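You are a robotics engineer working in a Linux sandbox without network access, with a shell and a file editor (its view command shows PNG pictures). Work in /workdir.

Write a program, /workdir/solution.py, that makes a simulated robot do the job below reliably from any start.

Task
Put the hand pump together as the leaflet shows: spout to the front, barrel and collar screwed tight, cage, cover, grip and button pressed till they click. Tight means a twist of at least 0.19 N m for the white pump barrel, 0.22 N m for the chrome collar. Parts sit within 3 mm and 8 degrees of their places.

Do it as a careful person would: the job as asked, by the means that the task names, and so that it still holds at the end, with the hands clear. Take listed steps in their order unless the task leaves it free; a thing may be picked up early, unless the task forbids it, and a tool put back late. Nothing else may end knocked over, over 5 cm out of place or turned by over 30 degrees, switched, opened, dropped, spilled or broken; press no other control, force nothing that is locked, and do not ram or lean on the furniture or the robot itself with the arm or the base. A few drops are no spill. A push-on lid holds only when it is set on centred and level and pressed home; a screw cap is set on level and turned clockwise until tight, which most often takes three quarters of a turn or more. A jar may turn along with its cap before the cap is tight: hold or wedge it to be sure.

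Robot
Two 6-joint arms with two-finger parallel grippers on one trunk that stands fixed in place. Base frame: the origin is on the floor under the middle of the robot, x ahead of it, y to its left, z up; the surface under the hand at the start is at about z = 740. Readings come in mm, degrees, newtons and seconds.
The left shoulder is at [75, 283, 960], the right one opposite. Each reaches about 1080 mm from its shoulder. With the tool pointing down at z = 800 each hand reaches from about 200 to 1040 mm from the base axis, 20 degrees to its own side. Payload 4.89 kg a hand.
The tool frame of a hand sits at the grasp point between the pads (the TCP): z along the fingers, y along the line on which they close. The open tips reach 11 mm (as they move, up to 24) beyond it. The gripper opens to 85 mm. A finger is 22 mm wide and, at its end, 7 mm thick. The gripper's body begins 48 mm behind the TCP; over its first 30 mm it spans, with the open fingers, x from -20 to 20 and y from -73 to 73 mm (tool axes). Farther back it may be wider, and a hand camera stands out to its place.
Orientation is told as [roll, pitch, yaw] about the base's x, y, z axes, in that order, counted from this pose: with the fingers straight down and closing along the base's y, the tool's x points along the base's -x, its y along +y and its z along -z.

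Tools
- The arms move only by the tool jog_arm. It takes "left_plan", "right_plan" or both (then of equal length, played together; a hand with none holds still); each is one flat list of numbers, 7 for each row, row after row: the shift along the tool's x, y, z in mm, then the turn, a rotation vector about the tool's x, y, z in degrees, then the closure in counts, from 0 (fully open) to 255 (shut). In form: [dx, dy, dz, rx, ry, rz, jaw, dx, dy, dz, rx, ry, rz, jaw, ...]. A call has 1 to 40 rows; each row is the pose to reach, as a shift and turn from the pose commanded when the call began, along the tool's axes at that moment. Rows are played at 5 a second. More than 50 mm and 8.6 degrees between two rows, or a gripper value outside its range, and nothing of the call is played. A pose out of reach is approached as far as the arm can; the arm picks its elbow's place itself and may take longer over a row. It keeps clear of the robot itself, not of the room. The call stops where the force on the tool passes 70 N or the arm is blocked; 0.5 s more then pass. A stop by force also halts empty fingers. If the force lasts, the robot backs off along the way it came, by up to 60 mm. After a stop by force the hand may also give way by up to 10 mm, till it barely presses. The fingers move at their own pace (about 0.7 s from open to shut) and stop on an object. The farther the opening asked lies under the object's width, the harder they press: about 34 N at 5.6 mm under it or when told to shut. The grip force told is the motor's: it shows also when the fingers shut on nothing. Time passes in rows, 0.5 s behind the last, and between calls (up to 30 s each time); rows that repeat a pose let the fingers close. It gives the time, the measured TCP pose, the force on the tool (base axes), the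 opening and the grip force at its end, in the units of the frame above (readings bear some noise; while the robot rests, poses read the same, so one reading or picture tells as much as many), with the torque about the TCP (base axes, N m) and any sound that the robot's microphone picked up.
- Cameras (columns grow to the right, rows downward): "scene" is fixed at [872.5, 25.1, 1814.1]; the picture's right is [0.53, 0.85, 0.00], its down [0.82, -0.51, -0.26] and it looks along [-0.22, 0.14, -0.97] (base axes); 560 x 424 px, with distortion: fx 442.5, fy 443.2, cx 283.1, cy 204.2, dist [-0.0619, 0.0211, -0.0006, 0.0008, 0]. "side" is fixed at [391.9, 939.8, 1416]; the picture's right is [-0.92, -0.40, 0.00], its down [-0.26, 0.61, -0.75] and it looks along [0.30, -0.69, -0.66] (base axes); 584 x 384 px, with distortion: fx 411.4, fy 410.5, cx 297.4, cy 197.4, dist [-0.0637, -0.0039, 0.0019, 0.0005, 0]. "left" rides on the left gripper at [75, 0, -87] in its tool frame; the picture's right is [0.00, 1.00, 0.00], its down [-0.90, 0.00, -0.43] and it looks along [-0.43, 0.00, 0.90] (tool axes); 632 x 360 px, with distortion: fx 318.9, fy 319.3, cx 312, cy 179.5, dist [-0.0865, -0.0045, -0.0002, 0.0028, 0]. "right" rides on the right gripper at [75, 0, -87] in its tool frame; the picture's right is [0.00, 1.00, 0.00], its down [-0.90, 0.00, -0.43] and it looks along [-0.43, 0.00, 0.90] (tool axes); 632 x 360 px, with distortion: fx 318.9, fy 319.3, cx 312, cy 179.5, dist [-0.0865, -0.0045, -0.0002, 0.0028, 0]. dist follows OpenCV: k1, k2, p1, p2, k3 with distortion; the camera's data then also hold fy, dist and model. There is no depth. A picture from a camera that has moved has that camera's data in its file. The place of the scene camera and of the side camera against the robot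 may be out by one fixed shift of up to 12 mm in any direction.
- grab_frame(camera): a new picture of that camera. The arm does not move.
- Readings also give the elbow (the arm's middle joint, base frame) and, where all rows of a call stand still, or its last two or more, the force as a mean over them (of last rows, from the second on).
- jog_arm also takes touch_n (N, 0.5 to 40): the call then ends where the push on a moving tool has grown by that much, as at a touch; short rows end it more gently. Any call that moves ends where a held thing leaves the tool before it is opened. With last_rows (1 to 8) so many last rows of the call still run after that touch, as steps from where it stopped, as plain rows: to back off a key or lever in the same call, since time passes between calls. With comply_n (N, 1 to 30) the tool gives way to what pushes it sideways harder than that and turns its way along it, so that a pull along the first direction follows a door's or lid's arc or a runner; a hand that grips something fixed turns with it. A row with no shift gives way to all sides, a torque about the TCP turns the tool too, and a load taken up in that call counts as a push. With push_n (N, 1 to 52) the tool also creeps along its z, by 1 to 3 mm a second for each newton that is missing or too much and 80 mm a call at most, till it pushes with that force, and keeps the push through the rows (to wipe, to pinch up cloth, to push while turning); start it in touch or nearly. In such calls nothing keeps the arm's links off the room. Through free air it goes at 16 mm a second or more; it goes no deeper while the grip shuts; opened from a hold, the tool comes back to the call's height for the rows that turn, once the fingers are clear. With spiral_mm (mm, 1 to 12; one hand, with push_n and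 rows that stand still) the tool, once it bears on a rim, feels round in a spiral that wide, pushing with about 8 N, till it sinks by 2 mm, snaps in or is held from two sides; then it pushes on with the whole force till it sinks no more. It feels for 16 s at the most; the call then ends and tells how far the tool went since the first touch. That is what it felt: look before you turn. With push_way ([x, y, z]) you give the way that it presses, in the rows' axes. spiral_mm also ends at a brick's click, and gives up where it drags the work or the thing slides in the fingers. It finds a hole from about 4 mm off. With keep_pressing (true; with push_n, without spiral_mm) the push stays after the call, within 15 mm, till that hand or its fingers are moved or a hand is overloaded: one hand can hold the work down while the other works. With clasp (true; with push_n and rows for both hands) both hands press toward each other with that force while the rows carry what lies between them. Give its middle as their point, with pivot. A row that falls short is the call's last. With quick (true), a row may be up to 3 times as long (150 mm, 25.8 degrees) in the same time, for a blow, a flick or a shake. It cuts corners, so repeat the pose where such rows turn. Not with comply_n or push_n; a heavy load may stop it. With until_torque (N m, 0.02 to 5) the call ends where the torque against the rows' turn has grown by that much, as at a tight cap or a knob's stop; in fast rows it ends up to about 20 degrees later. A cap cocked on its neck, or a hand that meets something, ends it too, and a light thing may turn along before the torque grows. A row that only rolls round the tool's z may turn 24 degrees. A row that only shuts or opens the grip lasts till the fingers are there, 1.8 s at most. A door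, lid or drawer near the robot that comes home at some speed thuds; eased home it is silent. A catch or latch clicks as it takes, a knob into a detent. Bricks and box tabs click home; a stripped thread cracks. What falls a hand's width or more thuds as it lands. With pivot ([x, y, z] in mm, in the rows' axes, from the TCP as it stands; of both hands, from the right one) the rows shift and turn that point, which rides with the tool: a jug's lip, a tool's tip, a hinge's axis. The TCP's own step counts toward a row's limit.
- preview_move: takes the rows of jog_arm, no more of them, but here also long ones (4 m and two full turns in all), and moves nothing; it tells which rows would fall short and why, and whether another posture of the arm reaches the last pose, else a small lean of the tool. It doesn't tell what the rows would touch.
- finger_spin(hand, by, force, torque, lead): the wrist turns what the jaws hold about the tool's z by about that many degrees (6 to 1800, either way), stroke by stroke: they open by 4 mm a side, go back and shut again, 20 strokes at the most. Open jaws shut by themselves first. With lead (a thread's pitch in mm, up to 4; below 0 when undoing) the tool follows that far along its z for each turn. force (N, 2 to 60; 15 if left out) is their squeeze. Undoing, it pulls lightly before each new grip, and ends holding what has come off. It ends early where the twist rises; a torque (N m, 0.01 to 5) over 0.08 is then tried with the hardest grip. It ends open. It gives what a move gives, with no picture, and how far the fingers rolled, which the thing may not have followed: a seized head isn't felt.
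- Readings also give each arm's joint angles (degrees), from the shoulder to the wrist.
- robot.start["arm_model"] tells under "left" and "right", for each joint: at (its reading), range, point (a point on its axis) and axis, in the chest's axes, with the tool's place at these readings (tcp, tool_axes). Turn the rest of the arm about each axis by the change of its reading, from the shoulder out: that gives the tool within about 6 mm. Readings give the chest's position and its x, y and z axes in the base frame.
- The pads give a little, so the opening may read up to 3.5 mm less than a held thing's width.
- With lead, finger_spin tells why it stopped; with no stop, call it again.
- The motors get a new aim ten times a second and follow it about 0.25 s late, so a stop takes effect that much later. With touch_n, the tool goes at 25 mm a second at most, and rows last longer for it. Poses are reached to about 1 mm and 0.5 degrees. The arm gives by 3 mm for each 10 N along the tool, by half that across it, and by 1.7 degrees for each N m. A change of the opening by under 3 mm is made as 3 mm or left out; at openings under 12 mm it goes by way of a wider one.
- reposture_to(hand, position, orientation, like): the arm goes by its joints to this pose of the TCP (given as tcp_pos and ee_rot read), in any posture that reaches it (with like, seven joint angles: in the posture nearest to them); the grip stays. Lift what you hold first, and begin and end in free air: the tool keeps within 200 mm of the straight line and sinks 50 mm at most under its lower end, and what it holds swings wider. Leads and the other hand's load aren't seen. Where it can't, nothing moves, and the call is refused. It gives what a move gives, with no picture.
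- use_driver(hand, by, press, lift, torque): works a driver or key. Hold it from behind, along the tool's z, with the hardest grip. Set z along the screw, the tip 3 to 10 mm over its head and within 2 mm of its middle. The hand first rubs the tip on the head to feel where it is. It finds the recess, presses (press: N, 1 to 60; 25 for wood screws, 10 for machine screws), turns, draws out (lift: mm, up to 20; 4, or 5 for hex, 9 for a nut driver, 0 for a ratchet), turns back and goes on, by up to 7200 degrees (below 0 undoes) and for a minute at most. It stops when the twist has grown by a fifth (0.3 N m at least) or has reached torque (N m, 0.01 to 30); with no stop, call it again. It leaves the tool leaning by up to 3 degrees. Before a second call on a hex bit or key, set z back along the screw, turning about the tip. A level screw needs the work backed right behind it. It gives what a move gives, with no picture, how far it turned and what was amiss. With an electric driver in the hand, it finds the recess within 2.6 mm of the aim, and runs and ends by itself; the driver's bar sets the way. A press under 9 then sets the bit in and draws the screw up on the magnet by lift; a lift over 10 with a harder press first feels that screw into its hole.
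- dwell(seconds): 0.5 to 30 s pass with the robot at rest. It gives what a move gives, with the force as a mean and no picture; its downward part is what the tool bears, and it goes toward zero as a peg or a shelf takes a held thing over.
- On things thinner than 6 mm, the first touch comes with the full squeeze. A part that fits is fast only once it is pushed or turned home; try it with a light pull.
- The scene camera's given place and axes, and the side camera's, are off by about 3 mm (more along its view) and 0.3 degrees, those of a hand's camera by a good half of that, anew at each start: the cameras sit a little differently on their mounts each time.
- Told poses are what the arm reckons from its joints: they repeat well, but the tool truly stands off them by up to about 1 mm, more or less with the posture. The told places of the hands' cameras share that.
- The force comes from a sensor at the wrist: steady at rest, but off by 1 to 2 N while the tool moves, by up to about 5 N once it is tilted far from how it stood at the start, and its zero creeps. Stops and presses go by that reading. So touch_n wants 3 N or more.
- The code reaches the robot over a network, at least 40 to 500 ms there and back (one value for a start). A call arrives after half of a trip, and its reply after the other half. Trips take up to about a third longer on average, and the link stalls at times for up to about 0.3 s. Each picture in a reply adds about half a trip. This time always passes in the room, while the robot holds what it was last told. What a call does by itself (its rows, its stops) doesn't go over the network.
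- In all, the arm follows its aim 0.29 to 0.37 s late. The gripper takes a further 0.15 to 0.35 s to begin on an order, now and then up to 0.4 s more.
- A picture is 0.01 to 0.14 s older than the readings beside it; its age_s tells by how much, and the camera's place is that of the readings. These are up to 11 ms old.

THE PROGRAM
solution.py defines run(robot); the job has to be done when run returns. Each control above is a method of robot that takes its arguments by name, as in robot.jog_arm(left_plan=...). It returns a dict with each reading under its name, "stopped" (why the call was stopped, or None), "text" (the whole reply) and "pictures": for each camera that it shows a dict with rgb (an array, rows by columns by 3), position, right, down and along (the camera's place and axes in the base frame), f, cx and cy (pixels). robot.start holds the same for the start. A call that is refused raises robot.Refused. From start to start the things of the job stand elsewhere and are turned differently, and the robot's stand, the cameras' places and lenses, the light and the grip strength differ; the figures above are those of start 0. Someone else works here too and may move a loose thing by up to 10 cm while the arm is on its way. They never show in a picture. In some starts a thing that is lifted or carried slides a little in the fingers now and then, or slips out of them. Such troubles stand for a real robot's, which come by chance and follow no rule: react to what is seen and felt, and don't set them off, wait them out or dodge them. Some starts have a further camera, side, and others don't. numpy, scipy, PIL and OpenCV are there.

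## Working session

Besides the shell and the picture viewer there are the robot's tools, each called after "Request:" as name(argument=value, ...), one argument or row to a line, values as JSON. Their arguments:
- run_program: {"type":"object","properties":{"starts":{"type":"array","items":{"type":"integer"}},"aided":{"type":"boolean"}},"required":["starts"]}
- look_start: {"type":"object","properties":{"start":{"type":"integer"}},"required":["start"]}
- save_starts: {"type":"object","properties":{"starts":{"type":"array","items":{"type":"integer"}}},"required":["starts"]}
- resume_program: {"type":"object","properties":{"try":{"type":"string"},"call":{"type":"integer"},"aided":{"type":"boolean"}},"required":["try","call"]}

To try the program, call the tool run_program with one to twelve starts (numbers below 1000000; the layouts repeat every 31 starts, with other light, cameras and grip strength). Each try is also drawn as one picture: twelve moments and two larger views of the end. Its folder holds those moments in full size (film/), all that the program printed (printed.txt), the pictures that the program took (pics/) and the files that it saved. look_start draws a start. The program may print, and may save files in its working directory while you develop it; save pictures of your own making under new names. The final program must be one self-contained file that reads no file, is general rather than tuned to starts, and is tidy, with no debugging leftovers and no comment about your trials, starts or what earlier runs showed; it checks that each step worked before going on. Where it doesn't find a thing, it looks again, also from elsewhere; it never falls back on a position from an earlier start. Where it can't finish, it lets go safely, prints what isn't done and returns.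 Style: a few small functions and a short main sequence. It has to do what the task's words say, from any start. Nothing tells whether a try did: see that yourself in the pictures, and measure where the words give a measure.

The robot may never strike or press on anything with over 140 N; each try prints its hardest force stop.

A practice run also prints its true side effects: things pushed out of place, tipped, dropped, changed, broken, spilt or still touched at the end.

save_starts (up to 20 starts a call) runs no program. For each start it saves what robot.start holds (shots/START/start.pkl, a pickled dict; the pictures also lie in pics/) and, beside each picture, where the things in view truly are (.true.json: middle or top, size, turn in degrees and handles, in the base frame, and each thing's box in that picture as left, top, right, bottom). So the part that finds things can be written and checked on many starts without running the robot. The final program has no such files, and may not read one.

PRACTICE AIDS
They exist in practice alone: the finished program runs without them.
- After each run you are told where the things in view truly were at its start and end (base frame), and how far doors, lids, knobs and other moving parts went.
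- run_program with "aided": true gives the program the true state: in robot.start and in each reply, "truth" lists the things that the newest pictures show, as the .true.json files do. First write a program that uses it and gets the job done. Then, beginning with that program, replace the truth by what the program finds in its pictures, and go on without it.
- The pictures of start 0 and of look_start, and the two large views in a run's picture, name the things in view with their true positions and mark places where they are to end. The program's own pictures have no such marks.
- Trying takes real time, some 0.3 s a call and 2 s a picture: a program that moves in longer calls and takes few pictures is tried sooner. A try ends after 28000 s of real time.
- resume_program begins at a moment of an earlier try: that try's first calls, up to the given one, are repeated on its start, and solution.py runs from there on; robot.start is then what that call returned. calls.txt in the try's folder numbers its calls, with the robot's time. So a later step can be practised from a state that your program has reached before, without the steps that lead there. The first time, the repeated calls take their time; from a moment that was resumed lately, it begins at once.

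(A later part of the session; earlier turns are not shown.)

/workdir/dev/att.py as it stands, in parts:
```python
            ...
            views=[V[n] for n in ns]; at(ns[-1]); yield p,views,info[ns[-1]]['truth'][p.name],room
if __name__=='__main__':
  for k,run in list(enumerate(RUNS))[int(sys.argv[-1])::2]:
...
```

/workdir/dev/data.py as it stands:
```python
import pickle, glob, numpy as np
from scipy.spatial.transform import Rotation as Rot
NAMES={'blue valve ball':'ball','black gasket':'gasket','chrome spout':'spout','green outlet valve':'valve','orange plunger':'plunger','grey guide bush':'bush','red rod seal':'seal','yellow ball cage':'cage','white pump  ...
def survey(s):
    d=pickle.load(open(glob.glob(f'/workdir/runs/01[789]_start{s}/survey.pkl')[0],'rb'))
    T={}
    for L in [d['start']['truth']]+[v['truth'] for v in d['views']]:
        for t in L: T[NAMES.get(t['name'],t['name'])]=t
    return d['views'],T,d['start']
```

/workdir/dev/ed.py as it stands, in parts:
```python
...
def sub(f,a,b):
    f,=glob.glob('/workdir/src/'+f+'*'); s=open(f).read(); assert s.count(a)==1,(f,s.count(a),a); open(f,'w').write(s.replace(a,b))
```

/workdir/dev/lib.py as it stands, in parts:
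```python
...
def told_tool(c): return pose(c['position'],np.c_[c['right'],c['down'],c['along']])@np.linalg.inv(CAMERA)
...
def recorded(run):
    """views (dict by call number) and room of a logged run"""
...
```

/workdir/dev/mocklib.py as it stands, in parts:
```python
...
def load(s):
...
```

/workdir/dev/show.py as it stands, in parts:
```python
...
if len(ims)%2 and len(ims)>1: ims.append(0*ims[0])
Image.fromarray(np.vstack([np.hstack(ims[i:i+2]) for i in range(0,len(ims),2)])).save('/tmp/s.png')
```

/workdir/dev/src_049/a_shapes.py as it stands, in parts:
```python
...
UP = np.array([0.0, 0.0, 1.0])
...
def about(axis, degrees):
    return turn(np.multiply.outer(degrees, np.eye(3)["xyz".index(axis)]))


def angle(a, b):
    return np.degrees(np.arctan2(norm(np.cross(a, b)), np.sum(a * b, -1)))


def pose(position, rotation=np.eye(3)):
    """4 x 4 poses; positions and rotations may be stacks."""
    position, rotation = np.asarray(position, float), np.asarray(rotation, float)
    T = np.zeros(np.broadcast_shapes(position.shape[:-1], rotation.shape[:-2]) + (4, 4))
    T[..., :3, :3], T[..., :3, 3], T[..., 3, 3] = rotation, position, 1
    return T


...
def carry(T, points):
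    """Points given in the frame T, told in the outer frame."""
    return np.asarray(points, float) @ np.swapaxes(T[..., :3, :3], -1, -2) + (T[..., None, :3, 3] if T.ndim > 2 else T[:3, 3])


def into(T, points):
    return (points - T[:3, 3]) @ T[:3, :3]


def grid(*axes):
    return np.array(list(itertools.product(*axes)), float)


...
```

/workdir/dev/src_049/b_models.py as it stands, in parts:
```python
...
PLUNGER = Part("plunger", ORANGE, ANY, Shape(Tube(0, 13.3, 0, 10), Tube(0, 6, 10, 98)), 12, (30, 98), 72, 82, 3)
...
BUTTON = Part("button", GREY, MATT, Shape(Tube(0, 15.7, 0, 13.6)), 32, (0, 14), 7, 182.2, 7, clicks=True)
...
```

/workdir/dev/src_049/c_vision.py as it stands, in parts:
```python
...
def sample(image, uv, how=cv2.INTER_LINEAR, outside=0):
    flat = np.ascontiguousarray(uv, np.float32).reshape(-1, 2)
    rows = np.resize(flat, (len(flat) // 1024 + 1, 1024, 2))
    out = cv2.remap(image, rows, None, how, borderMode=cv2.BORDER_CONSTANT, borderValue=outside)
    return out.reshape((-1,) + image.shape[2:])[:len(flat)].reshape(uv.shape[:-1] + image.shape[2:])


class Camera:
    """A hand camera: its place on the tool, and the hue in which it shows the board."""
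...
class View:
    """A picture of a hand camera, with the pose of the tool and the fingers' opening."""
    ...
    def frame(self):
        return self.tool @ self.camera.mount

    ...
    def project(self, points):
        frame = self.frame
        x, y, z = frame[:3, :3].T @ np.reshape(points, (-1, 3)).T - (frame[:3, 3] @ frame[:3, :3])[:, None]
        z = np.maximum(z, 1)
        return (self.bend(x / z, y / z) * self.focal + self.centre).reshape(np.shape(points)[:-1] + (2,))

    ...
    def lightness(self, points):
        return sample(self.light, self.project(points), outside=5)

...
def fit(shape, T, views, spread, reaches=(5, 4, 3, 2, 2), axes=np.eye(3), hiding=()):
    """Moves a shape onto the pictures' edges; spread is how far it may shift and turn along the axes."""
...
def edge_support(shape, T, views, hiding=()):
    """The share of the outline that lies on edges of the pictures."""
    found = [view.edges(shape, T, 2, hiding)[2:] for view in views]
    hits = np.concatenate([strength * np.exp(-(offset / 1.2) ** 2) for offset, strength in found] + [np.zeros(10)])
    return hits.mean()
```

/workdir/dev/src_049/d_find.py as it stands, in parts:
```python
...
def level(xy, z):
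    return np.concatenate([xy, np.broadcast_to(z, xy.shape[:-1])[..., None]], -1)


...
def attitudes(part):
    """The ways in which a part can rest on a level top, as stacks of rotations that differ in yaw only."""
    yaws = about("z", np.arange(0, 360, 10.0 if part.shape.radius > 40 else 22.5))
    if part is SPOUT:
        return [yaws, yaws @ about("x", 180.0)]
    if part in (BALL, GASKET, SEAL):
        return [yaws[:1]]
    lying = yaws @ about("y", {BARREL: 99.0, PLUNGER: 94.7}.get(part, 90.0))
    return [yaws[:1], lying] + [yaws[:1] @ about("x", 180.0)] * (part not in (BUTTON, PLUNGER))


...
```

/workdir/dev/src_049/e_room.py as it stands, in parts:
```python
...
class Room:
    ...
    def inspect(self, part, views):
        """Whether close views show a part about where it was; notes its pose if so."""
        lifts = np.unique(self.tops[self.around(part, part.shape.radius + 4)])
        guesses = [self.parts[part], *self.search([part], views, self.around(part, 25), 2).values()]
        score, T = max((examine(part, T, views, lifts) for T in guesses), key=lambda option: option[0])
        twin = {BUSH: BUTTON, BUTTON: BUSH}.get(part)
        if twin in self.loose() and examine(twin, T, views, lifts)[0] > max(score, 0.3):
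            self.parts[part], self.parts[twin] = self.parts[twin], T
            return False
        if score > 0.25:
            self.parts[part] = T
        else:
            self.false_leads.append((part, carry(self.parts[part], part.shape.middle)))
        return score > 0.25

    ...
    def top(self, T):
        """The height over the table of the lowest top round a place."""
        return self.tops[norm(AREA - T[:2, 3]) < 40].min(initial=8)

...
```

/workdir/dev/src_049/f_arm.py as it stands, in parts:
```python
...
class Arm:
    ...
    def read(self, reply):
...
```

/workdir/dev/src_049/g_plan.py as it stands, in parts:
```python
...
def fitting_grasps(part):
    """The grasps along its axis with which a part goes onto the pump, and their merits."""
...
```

```bash
cd /workdir; cat dev/build.py dev/debug.py dev/lib.py; ls dev
```

```text
import sys,glob,pickle,base64,zlib
s=''.join(open(f).read() for f in sorted(glob.glob('/workdir/src/*.py')))
for extra in sys.argv[1:]:
    if '@' in extra:   # try@call : resume state
        t,n=extra.split('@'); d=pickle.load(open(f'/workdir/runs/{t}/rec.pkl','rb'))['snaps'][int(n)]
        s+='\nRESUME=%r\n'%base64.b64encode(zlib.compress(pickle.dumps((int(n),d)))).decode()
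    else: s+='\n\n'+(open(f'/workdir/dev/{extra}.py').read() if '=' not in extra else extra+'\n')
open('/workdir/solution.py','w').write(s); compile(s,'solution.py','exec'); print(len(s.split('\n')),'lines')
import pickle, time, traceback, base64, zlib
np.set_printoptions(precision=1, suppress=True, linewidth=200)
_NAMES = {'blue valve ball':'ball','black gasket':'gasket','chrome spout':'spout','green outlet valve':'valve','orange plunger':'plunger','grey guide bush':'bush','red rod seal':'seal','yellow ball cage':'cage','white pump barrel':'barrel','chrome valve cover':'cover','chrome collar':'collar','black ribbed grip':'grip','grey grip button':'button'}
_S = dict(n=0, t=0.0, truth={}, views=[], snaps={}, last='')
_log = open('log.txt', 'w')
def _say(*a):
    print(f"[{_S['n']} {_S['t']:.0f}s]", *a, file=_log, flush=True)
class _Spy:
    def __init__(s, robot):
        s.robot, s.start, s.Refused = robot, robot.start, robot.Refused
        s.note(robot.start)
    def note(s, r):
        _S['t'] = r.get('t', _S['t'])
        for t in r.get('truth') or []:
            _S['truth'][_NAMES.get(t['name'], t['name'])] = t
    def __getattr__(s, name):
        def call(**kw):
            _S['n'] += 1; _S['last'] = name
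            try: r = getattr(s.robot, name)(**kw)
            except s.Refused as e:
                _say('REFUSED', name, e, kw); raise
            s.note(r)
            if name == 'grab_frame':
                _S['pic'] = dict(r['pictures'][kw['camera']]); _S['pic']['rgb'] = cv2.imencode('.png', _S['pic']['rgb'])[1]
            else:
                side = kw.get('hand') or ('left' if 'left_plan' in kw else 'right')
                opts = {k: v for k, v in kw.items() if 'plan' not in k and k != 'hand'}
                extra = [l for l in r['text'].split('\n') if any(w in l for w in ('heard', 'reach', 'spiral', 'sank', 'felt', 'rolled'))]
                _say('     .', name[:3], side[0], len(kw.get(side + '_plan', [])) // 7, opts or '', np.array(r[side + '_tcp_pos']), np.array(r[side + '_ee_rot']), 'F', np.array(r[side + '_contact_force']), 'w', r[side + '_grip_width'], r[side + '_grasp_force'], 'tz', r[side + '_ft_torque'][2], (r['stopped'] or '')[:110], *extra)
            return r
        return call
def _err(part, T):
    t = _S['truth'].get(part.name)
    c = carry(T, part.shape.middle)
    return f"{part.name} at {c} tilt {tilt(T):.1f}" + (f" err {c - t['centre']} true tilt {t['tilt']}" if t else '')
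def _state(arms):
    room = arms[0].room
    return dict(board=room.board, base=room.base, leaflet=room.leaflet, table=room.table, tops=room.tops,
                fixtures=[([b.corners if isinstance(b, Hull) else (b.inner, b.outer, b.low, b.high) for b in sh.bodies], U) for sh, U in room.fixtures],
                parts={p.name: U for p, U in room.parts.items()}, fitted=[p.name for p in room.fitted],
                arms=[dict(mount=a.camera.mount, tint=a.camera.tint, aim=a.aim, opening=a.opening, load=a.load and (a.load[0].name, a.load[1])) for a in arms])
def _restore(arms, d):
    room = arms[0].room; P = {p.name: p for p in PARTS}
    room.board = d.get('board')
    room.base, room.leaflet, room.table, room.tops = d['base'], d['leaflet'], d['table'], d['tops']
    room.fixtures = [(Shape(*[Tube(*b) if isinstance(b, tuple) else Hull(b) for b in bs]), U) for bs, U in d['fixtures']]
    room.parts = {P[k]: U for k, U in d['parts'].items()}; room.fitted = [P[k] for k in d['fitted']]; room.catches = sum(p.clicks for p in room.fitted)
    for a, e in zip(arms, d['arms']):
        a.camera.mount, a.camera.tint, a.aim, a.opening = e['mount'], e['tint'], e['aim'], e['opening']
        a.load = e['load'] and (P[e['load'][0]], e['load'][1])
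def _wrap(name, before=None, after=None):
    if name not in globals(): return
    f = globals()[name]
    def g(*a, **k):
        if before: before(*a, **k)
        try: r = f(*a, **k)
        except (Trouble, Lost) as e:
            if not hasattr(e, 'told'):
                e.told = True; _say('!! TROUBLE', e, [x.name for x in traceback.extract_tb(e.__traceback__) if x.name != 'g'])
            raise
        if after: after(r, *a, **k)
        return r
    globals()[name] = g
def _look(self, _f=Arm.look):
    v = _f(self)
    _S['views'].append(dict(n=_S['n'], pic=_S['pic'], side=self.side, tool=self.tool, width=self.width, mount=self.camera.mount, tint=self.camera.tint, truth=dict(_S['truth']),
                            parts={p.name: U for p, U in self.room.parts.items()}, load=self.load and (self.load[0].name, self.load[1]), by=[x.name for x in traceback.extract_stack() if x.name != 'g'][-2]))
    return v
Arm.look = _look
def _snap(arms, part):
    _S['snaps'][_S['n']] = _state(arms); _say('==== INSTALL', part.name, 'last', _S['last']); _dump()
def _dump():
    pickle.dump(dict(views=_S['views'], snaps=_S['snaps']), open('rec.pkl', 'wb'))
_wrap('install', _snap)
_wrap('survey', None, lambda r, arms, *a: _say('survey found', len(arms[0].room.parts)))
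_wrap('get_bearings', None, lambda r, arms, *a: (_say('bearings', *['\n      ' + _err(p, T) for p, T in arms[0].room.parts.items()]), _S['snaps'].update({_S['n']: _state(arms)})))
_wrap('sight_in', None, lambda r, arm, *a: _say('axis', arm.side, r[:3, 3].round(2).tolist(), 'yaw %.2f' % departure(r, np.eye(4))[5], 'mount', departure(arm.camera.mount, CAMERA).round(2).tolist()))
_wrap('locate', None, lambda r, arms, part, *a: _say('located', _err(part, arms[0].room.parts[part])))
_wrap('examine', None, lambda r, part, *a: _say('  examine %.2f' % r[0], _err(part, r[1])))
_wrap('sight_spout', None, lambda r, arms: _say('spout yaw %.1f' % r, 'seat', carry(arms[0].room.parts[SPOUT], [SPOUT_SEAT, 0, 0]), _S['truth'].get('spout', {}).get('yaw')))
_wrap('make_room'); _wrap('fetch'); _wrap('move')
def _review(self, views, _f=Room.review):
    old = dict(self.parts); _f(self, views)
    for p, T in self.parts.items():
        if T is not old.get(p): _say('REVIEW moved', _err(p, T))
Room.review = _review
_wrap('pick', lambda arm, part, grasp, *a: _say('pick', arm.side, part.name, 'lean %.0f tool tilt %.0f' % (180 - tilt(grasp), 180 - tilt(arm.room.parts[part] @ grasp)), grasp[:3, 3]))
_wrap('check_hold', lambda arm, *a: _S.update(held=arm.load[1]), lambda r, arm, *a: _say('  hold', _err(arm.load[0], arm.tool @ arm.load[1]), 'changed', departure(arm.load[1], _S['held'])))
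_wrap('set_down', lambda arm, place: _say('set_down', arm.side, place[:3, 3], 'tilt %.0f' % tilt(place)))
_wrap('seat', lambda arm, part: _say('seat', part.name), lambda r, arm, part: _say('seated', part.name, arm.load and departure(arm.tool @ arm.load[1], arm.room.home(part))[:3]))
_wrap('tighten', lambda arm, part: _say('tighten', part.name))
_wrap('push_home', None, lambda r, arm, part: _say('PUSHED', part.name, '%.1f' % arm.room.standoff(part), 'clicked', arm.clicked))
_wrap('recover', lambda arm: _say('recover', arm.side))
RESUME = None
ONLY = None
_run = run
def run(robot):
    robot = _Spy(robot)
    try:
        if RESUME:
            n, d = pickle.loads(zlib.decompress(base64.b64decode(RESUME))); _S['n'] = n
            globals()['get_bearings'] = lambda arms: _restore(arms, d)
            if d['fitted']: globals()['make_room'] = lambda arms: None
            globals()['install'] = (lambda f: lambda arms, part: None if part in arms[0].room.fitted else f(arms, part))(install)
        if ONLY:
            def stop(arms, part, f=install):
                if PARTS.index(part) > [p.name for p in PARTS].index(ONLY): raise SystemExit
                f(arms, part)
            globals()['install'] = stop
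        _run(robot)
    except SystemExit:
        pass
    except BaseException:
        _say(traceback.format_exc()); raise
    finally:
        _say('END cpu', round(time.process_time())); _dump()
import sys,glob,pickle,time; sys.path[:0]=['/workdir/dev']
exec(''.join(open(f).read() for f in sorted(glob.glob('/workdir/src/[a-y]_*.py'))))
from PIL import Image
from viz import sheet
from data import survey as load_survey
np.set_printoptions(precision=2,suppress=True,linewidth=170)
def crop(view,rgb,target,half,px,items,hiding=()):
    uv=view.project(np.array([target],float))[0]; h=half/view.scale(np.array(target,float)); k=px/(2*h)
    M=np.array([[k,0,px/2-k*uv[0]],[0,k,px/2-k*uv[1]]]); im=cv2.warpAffine(rgb,M,(px,px),flags=cv2.INTER_CUBIC)
    for shape,T,col in items:
        P,_=shape.outline(into(T,view.frame[:3,3]),half/22)
        for u,v in view.project(carry(T,P))@M[:,:2].T+M[:,2]:
            if abs(u)<3000 and abs(v)<3000: cv2.circle(im,(int(u*16),int(v*16)),14,col,-1,cv2.LINE_AA,4)
    return im
def told_tool(c): return pose(c['position'],np.c_[c['right'],c['down'],c['along']])@np.linalg.inv(CAMERA)
def survey_views(s):
    V,T,st=load_survey(s); cams={'left':Camera(),'right':Camera()}
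    views=[]
    for c in V:
        v=View(c,cams[c['side']],pose(c['p'],c['R']),c['w']); v.rgb=c['rgb']; v.side=c['side']; views.append(v)
    for side in cams: cams[side].balance([v for v in views if v.side==side])
    return views,T
def yaw_of(T): return np.degrees(np.arctan2(T[1,0],T[0,0]))
def room_views(s):
    views,T=survey_views(s); r=pickle.load(open(f'/workdir/dev/rooms/room{s}.pkl','rb'))
    for v in views: v.camera.mount=r['mounts'][v.side]; v.seen[v.cover(LEAFLET,r['leaf'],4)]=UNSEEN; v.seen[v.cover(BASE,r['base'],2)]=UNSEEN
    allowed=np.all(abs(into(r['table'],level(AREA,TABLE))[...,:2])<r['half']+2,-1)
    for o,h in r['others']: allowed&=AREA[...,1]<o[1,3]-h[1]-3
    ground=lambda xy: TABLE+8*(BOARD.distance(into(r['board'],level(xy,TABLE+4)))<0)
    return views,T,allowed,ground,r
PART={p.name:p for p in PARTS}
def recorded(run):
    """views (dict by call number) and room of a logged run"""
    d=pickle.load(open(f'/workdir/runs/{run}/rec.pkl','rb')); room=Room(); cams={'left':Camera(),'right':Camera()}; views={}
    if d['snaps']:
        s=d['snaps'][min(d['snaps'])]
        room.base,room.leaflet,room.table,room.tops=s['base'],s['leaflet'],s['table'],s['tops']
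        room.fixtures=[(Shape(*[Tube(*b) if isinstance(b,tuple) else Hull(b) for b in bs]),U) for bs,U in s['fixtures']]
        room.parts={PART[k]:U for k,U in s['parts'].items()}
        for c,e in zip(cams.values(),s['arms']): c.mount,c.tint=e['mount'],e['tint']
    class Lazy(dict):
        def __missing__(self,n):
            e=info[n]; pic=dict(e['pic']); pic['rgb']=cv2.imdecode(pic['rgb'],1)
            v=View(pic,cams[e['side']],e['tool'],e['width']); v.rgb=pic['rgb']; v.info=e
            at(n); self[n]=room.hide(v); return v
    info={e['n']:e for e in d['views']}
    def at(n):
        room.parts={PART[k]:U for k,U in info[n]['parts'].items()}
        ks=[k for k in d['snaps'] if k<n]; room.fitted=[PART[k] for k in d['snaps'][max(ks)]['fitted']] if ks else []
    return Lazy(),info,room,at
att.py
base0.py
brief.sh
build.py
byp.sh
cal0.pkl
crops.py
data.py
dbg_close.py
debug.py
ed.py
ev_close.py
ev_gasket.py
ev_hold.py
ev_survey.py
final_039.py
final_049.py
fit0.py
lib.py
mkrooms.py
mock.py
mocklib.py
over.py
par.sh
quick.py
rooms
show.py
src_028
src_031
src_032
src_037
src_038
src_039
src_049
survey_test.py
t_gasket.py
t_grip.py
t_look.py
t_seal.py
t_seal2.py
t_spout.py
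t_torque.py
t_twist.py
t_wedge.py
tcrops.py
truth.py
viz.py
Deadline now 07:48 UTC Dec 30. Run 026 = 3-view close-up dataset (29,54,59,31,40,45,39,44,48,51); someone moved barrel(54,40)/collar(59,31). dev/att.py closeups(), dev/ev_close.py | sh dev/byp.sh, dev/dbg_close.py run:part
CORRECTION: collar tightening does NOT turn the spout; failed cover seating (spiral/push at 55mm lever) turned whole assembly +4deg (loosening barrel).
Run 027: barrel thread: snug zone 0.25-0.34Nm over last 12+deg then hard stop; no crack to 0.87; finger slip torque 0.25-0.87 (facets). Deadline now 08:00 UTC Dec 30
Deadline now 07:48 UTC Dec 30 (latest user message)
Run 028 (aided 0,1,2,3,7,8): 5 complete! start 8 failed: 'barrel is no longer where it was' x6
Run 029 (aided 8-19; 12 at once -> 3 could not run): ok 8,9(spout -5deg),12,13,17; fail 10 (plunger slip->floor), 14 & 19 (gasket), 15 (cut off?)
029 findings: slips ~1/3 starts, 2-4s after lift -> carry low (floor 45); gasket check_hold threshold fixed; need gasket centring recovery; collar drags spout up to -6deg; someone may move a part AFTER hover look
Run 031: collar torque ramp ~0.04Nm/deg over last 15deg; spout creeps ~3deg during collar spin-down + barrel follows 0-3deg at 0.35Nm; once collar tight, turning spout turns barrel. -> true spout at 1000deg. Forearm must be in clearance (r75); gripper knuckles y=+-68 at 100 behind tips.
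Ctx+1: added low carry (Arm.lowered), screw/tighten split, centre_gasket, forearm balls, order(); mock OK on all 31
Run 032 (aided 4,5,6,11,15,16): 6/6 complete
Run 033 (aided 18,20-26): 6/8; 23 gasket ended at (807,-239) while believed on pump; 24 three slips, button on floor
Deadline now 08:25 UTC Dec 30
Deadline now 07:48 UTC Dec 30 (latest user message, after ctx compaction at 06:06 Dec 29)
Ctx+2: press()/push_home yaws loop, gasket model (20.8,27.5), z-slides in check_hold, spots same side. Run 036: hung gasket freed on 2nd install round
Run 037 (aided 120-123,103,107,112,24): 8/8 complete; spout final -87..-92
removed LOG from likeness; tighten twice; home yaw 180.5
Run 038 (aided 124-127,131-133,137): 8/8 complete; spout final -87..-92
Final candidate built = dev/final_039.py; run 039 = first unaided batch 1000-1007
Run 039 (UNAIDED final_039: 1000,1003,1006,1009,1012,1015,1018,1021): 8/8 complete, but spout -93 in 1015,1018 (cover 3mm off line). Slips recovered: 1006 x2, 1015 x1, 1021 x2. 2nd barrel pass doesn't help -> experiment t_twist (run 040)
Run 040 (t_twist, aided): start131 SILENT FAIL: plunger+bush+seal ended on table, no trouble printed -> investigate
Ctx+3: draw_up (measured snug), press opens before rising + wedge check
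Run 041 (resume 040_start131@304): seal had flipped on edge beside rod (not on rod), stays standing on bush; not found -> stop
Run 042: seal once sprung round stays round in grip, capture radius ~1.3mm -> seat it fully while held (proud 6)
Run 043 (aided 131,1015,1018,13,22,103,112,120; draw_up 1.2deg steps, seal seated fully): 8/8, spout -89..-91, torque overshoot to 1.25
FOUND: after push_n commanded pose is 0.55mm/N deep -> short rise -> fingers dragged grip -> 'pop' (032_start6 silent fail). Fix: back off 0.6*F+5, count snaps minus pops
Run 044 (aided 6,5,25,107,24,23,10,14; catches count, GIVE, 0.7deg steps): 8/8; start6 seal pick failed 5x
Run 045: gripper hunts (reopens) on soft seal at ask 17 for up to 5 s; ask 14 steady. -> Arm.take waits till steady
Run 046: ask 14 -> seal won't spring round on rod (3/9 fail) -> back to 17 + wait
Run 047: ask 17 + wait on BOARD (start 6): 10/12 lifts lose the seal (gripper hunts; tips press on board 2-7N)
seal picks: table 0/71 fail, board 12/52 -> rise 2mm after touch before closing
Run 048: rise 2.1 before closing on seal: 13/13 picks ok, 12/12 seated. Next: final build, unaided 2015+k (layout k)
```

```bash
cd /workdir
ls runs/*/rec.pkl | wc -l; du -sh runs; nproc; cat > dev/btn_data.py <<'E'
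from lib import *
import os
out=[]
for f in sorted(glob.glob('/workdir/runs/0[34]*/rec.pkl')):
    run=f.split('/')[-2]
    try: V,info,room,at=recorded(run)
    except Exception as e: print(run,e); continue
    ns=sorted(info)
    for i,n in enumerate(ns):
        e=info[n]
        if e['by'] not in('look_at','pick','check_hold'): continue
        if e['load']:
            if e['load'][0]!='button': continue
            T=e['tool']@e['load'][1]
        else:
            if 'button' not in e['parts']: continue
            # pose as known at the next pick view
            nxt=[m for m in ns[i:i+5] if info[m]['by']=='pick']
            if not nxt or 'button' not in info[nxt[0]]['parts']: continue
            T=info[nxt[0]]['parts']['button']
            if abs(into(e['tool'],T[:3,3])[:2]).max()>12 : continue
        out.append(dict(run=run,n=n,T=T,e={k:e[k] for k in('pic','tool','width','mount','tint','by','side')},truth=e['truth'].get('button')))
    print(run,len(out),flush=True)
pickle.dump(out,open('/workdir/dev/btn.pkl','wb'))
E
cd dev && python3 btn_data.py | tail -3; cat ../runs/049_start2017/pics/688_left.json
```

```text
114
7.0G	runs
2
046_start6 349
047_start6 349
048_start6 349
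{"position": [601.4, 18.6, 904.1], "right": [0.4996, 0.8663, -0.0032], "down": [0.7815, -0.4491, 0.4331], "along": [0.3738, -0.2188, -0.9013], "f": 318.9, "cx": 312.0, "cy": 179.5, "fy": 319.3, "dist": [-0.0865, -0.0045, -0.0002, 0.0028, 0], "model": "radial", "age_s": 0.025}
```

```bash
cd /workdir/dev; cat > btn_ev.py <<'E'
from lib import *
import json
D=pickle.load(open('btn.pkl','rb'))
def mk(e):
    cam=Camera(); cam.mount,cam.tint=e['mount'],e['tint']
    pic=dict(e['pic']); pic['rgb']=cv2.imdecode(pic['rgb'],1)
    v=View(pic,cam,e['tool'],e['width']); v.rgb=pic['rgb']; return v
def load_png(path,width=85):
    c=json.load(open(path+'.json')); c['rgb']=np.array(Image.open(path+'.png').convert('RGB'))
    v=View(c,Camera(),told_tool(c),width); v.rgb=c['rgb']; return v
def face(v,T,z=13.6,px=64,half=16):
    s=np.linspace(-half,half,px); P=carry(T,grid(s,s,[z])); return sample(v.rgb,v.project(P)).reshape(px,px,3)
if __name__=='__main__':
    tiles=[]
    for d in D[::2]:
        v=mk(d['e']); T=fit(BUTTON.shape,d['T'],[v],(2,2,.5,.01,.01,.01))
        tiles.append(face(v,T))
    for n in (688,690,693,696):
        v=load_png(f'/workdir/runs/049_start2017/pics/{n}_left')
        best=max((fit(BUTTON.shape,pose([x,y,740]),[v],(9,9,.5,.01,.01,.01)) for x in range(640,740,8) for y in range(-30,50,8)),key=lambda T:edge_support(BUTTON.shape,T,[v]))
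        print(n,best[:3,3]); tiles.append(face(v,best))
    while len(tiles)%20: tiles.append(0*tiles[0])
    im=np.vstack([np.hstack(tiles[i:i+20]) for i in range(0,len(tiles),20)])
    Image.fromarray(cv2.resize(im,None,fx=1.4,fy=1.4)).save('/tmp/s.png')
E
python3 btn_ev.py
```

```text
688 [681.6   -4.53 740.2 ]
690 [681.12  -5.29 740.03]
693 [681.67  -3.73 739.99]
696 [681.89  -4.17 740.16]
```

View /tmp/s.png

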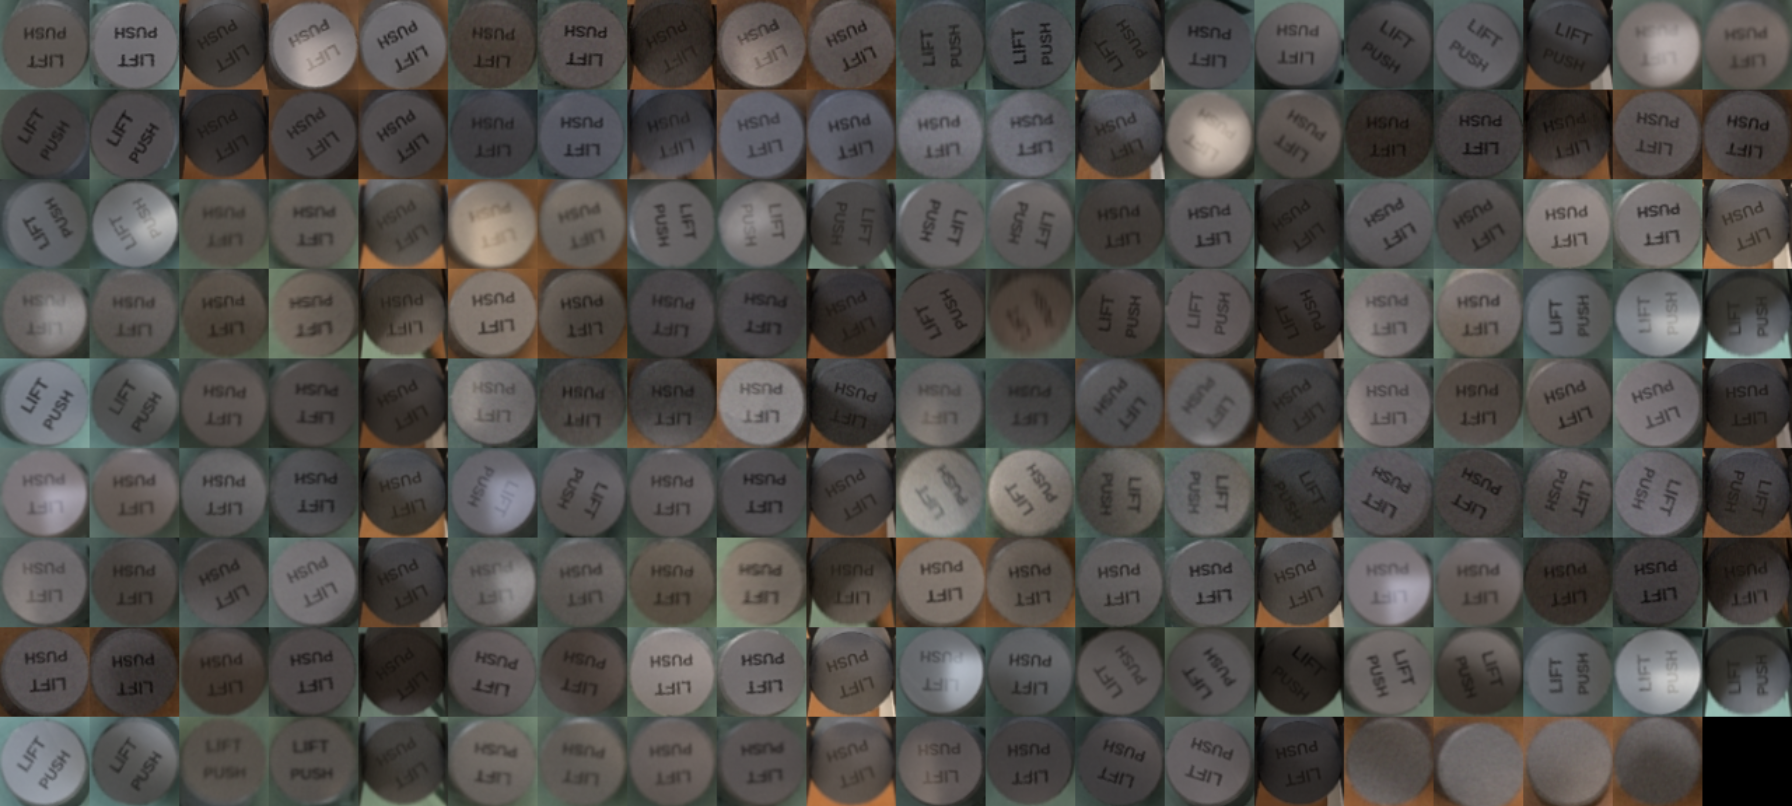

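```bash
cd /workdir/dev; cat > btn_ev2.py <<'E'
from btn_ev import *
def lettering(T, views):
    """How much darker than the rest the two lines of print on the button's top show, at the turn where they show best."""
    strips = grid((0, -5, 5, -9.5, 9.5), (-1, 0, 1), np.linspace(-6, 6, 13)).reshape(5, -1, 3)
    points = level(np.stack([strips[..., 2], strips[..., 0] + strips[..., 1]], -1), BUTTON.shape.height)
    P = carry(T @ pose([0, 0, 0], about("z", np.arange(0, 180, 10.0))), points.reshape(-1, 3)).reshape(18, 5, -1, 3)
    return np.mean([view.lightness(P).mean(2) @ [0.72, -0.5, -0.5, 0.14, 0.14] for view in views], 0).max()
if __name__=='__main__':
    R={}
    for d in D:
        v=mk(d['e']); T=fit(BUTTON.shape,d['T'],[v],(2,2,.5,.01,.01,.01))
        R.setdefault(d['e']['by'],[]).append((round(float(lettering(T,[v])),3),d['run'],d['n']))
    for k,r in R.items(): print(k,len(r),np.percentile([x[0] for x in r],[0,1,5,25,50,100]).round(3).tolist(),sorted(r)[:6])
    for n in (688,690,693,696):
        v=load_png(f'/workdir/runs/049_start2017/pics/{n}_left')
        T=fit(BUTTON.shape,pose([681.6,-4.4,740]),[v],(9,9,.5,.01,.01,.01)); print(n,round(lettering(T,[v]),3))
    v=load_png(f'/workdir/runs/049_start2017/pics/703_left',32)
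    T=max((fit(BUTTON.shape,v.tool@np.linalg.inv(g),[v],(3,3,3,.01,.01,.01)) for g in fitting_grasps(BUTTON)[0]),key=lambda T:edge_support(BUTTON.shape,T,[v])); print(703,lettering(T,[v]))
E
python3 btn_ev2.py
```

```text
look_at 210 [0.07, 0.088, 0.12, 0.183, 0.232, 0.443] [(0.07, '043_start120', 567), (0.078, '033_start21', 443), (0.087, '032_start5', 462), (0.093, '044_start5', 500), (0.097, '038_start132', 535), (0.101, '033_start25', 573)]
pick 70 [0.159, 0.162, 0.171, 0.212, 0.236, 0.334] [(0.159, '044_start25', 574), (0.164, '033_start25', 558), (0.166, '044_start25', 593), (0.169, '032_start5', 467), (0.174, '044_start5', 505), (0.184, '037_start112', 485)]
check_hold 69 [0.099, 0.116, 0.131, 0.158, 0.177, 0.289] [(0.099, '037_start122', 526), (0.124, '044_start25', 599), (0.128, '033_start25', 584), (0.131, '032_start15', 492), (0.131, '044_start5', 511), (0.135, '032_start5', 473)]
688 0.004
690 0.002
693 0.012
696 -0.001
703 0.031033291816711696
```

```bash
cd /workdir; cat dev/ed.py; python3 - <<'E'
import sys; sys.path.insert(0,'dev')
from ed import sub
sub('d_','''    return [yaws[:1], lying] + [yaws[:1] @ about("x", 180.0)] * (part not in (BUTTON, PLUNGER))''','''    return [yaws[:1], lying] + [yaws[:1] @ about("x", 180.0)] * (part is not PLUNGER)''')
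s=open('src/d_find.py').read()
s+='''

def lettering(T, views):
    """How much darker than the rest of the button's top its two lines of print show, at the turn where they show best."""
    strips = level(grid((0, -5, 5, -9.5, 9.5), (-1, 0, 1), np.arange(-6, 7)) @ [[1, 0], [1, 0], [0, 1]], BUTTON.shape.height)
    points = carry(T @ pose([0, 0, 0], about("z", np.arange(0, 180, 10.0))), strips).reshape(18, 5, -1, 3)
    return np.mean([view.lightness(points).mean(2) @ [0.72, -0.5, -0.5, 0.14, 0.14] for view in views], 0).max()


def read_button(T, before, views):
    """The button's pose with its printed end as the top. If neither end shows well, it is taken to point as before."""
    ends = sorted([T, T @ pose(BUTTON.shape.height * UP, about("x", 180.0))], key=lambda U: angle(U[:3, 2], before[:3, 2]))
    printed = []
    for U in ends:
        facing = [view for view in views if angle(view.frame[:3, 3] - U[:3, 3], U[:3, 2]) < 60]
        printed.append(lettering(U, facing) - 0.06 if facing else 0)
    return ends[np.argmax(printed)]
'''
open('src/d_find.py','w').write(s)
sub('e_','''            self.parts[part] = T
        else:''','''            self.parts[part] = read_button(T, self.parts[part], views) if part is BUTTON else T
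        else:''')
E
grep -h -A0 "spout yaw" runs/04[34]_*/log.txt | head -60; cat dev/t_seal2.py; cat dev/mock.py | head -70
```

```text
import glob
def sub(f,a,b):
    f,=glob.glob('/workdir/src/'+f+'*'); s=open(f).read(); assert s.count(a)==1,(f,s.count(a),a); open(f,'w').write(s.replace(a,b))
[344 862s] spout yaw -0.8 seat [689.3 281.1 838.8] -91.0
--
[361 918s] spout yaw -0.9 seat [689.5 281.1 839. ] -91.0
--
[381 1060s] spout yaw -0.9 seat [738.8 280.  838.8] -91.0
--
[399 1122s] spout yaw -1.2 seat [739. 280. 839.] -91.0
--
[388 1192s] spout yaw -2.7 seat [689.3  81.6 838.9] -92.0
--
[401 1228s] spout yaw -0.4 seat [688.8  79.9 838.8] -90.0
--
[418 1288s] spout yaw -0.6 seat [689.   80.  838.8] -90.0
--
[356 941s] spout yaw -3.4 seat [738.8 231.7 839.1] -93.0
--
[369 972s] spout yaw 0.2 seat [738.8 229.3 838.9] -89.0
--
[387 1028s] spout yaw 0.1 seat [738.9 229.3 839.1] -89.0
--
[417 1067s] spout yaw -2.6 seat [739.2 131.5 838.5] -92.0
--
[429 1093s] spout yaw -0.6 seat [738.7 129.8 838.9] -90.0
--
[445 1153s] spout yaw -1.0 seat [739.  130.  838.9] -91.0
--
[349 947s] spout yaw -1.1 seat [739.3 180.  838.6] -90.0
--
[361 973s] spout yaw -0.6 seat [739.5 179.8 838.8] -90.0
--
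[385 1036s] spout yaw -0.4 seat [739.7 179.6 838.8] -90.0
--
[333 897s] spout yaw -1.6 seat [689.1  80.1 838.7] -91.0
--
[345 922s] spout yaw -0.2 seat [689.5  80.  838.7] -89.0
--
[362 972s] spout yaw -0.4 seat [689.7  80.1 838.8] -89.0
--
[411 1034s] spout yaw -1.4 seat [739.5  80.1 838.7] -91.0
--
[423 1058s] spout yaw 0.2 seat [738.9  79.6 838.9] -89.0
--
[439 1106s] spout yaw -0.1 seat [739.2  79.9 838.9] -90.0
--
[440 1333s] spout yaw -2.0 seat [689.6  81.1 839.1] -91.0
--
[453 1369s] spout yaw -0.3 seat [689.2  80.  839.2] -90.0
--
[470 1432s] spout yaw -0.6 seat [689.6  80.1 839. ] -90.0
--
[422 1197s] spout yaw -3.4 seat [788.7 282.  839.4] -93.0
--
[435 1232s] spout yaw -0.6 seat [788.8 279.8 838.8] -90.0
--
[453 1297s] spout yaw -0.6 seat [789.1 279.9 839. ] -90.0
--
[375 955s] spout yaw -3.9 seat [788.8 282.3 838.7] -94.0
--
[388 987s] spout yaw -0.1 seat [788.7 279.9 838.6] -89.0
--
_install1=install
def install(arms, part):
    if part is not SEAL: return
    left=arms[0]
    for k in range(12):
        try:
            fetch(arms, part); w=left.width,left.squeeze; n=_S['n']
            seat(left, part)
            _say('SEAL',w,'calls',_S['n']-n,left.width,'h %.1f'%((left.tool@left.load[1])[2,3]-left.room.home(part)[2,3]))
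        except Trouble as e: _say('SEAL trouble',e)
        recover(left)
    raise SystemExit
def tighten(arm, part): pass
import resource
exec(open('/workdir/dev/mocklib.py').read())
for s in (range(int(sys.argv[1]),31,2) if len(sys.argv)==2 else map(int,sys.argv[2:])):
    t0=time.time(); room,robot,arms=setup(s)
    out=[]; LOGS.clear(); make_room(arms); out+=["EARLY:"+",".join(LOGS)]*bool(LOGS)
    for p in PARTS:
        LOGS.clear(); T0=room.parts[p]
        try:
            install(arms,p)
            if p.twist: tighten(arms[0],p)
        except Trouble as e:
            LOGS.append(f'!!{e} in {[f.name for f in traceback.extract_tb(e.__traceback__)][2:-2]} {T0[:3,3]} t{tilt(T0):.0f}'); room.parts[p]=room.home(p); room.fitted.append(p)
            for a in arms: a.load=None; a.aim=a.tool=robot.T[a.side]=a.rest.copy(); robot.hold[a.side]=0
        if len(LOGS)>1 or '!!' in LOGS[0]: out.append(p.name+':'+','.join(x for x in LOGS if x!="l0/0"))
    print(s,f'{robot.t:.0f}s cpu{time.time()-t0:.0f} mem{resource.getrusage(0).ru_maxrss>>10}',*out,flush=True)
```

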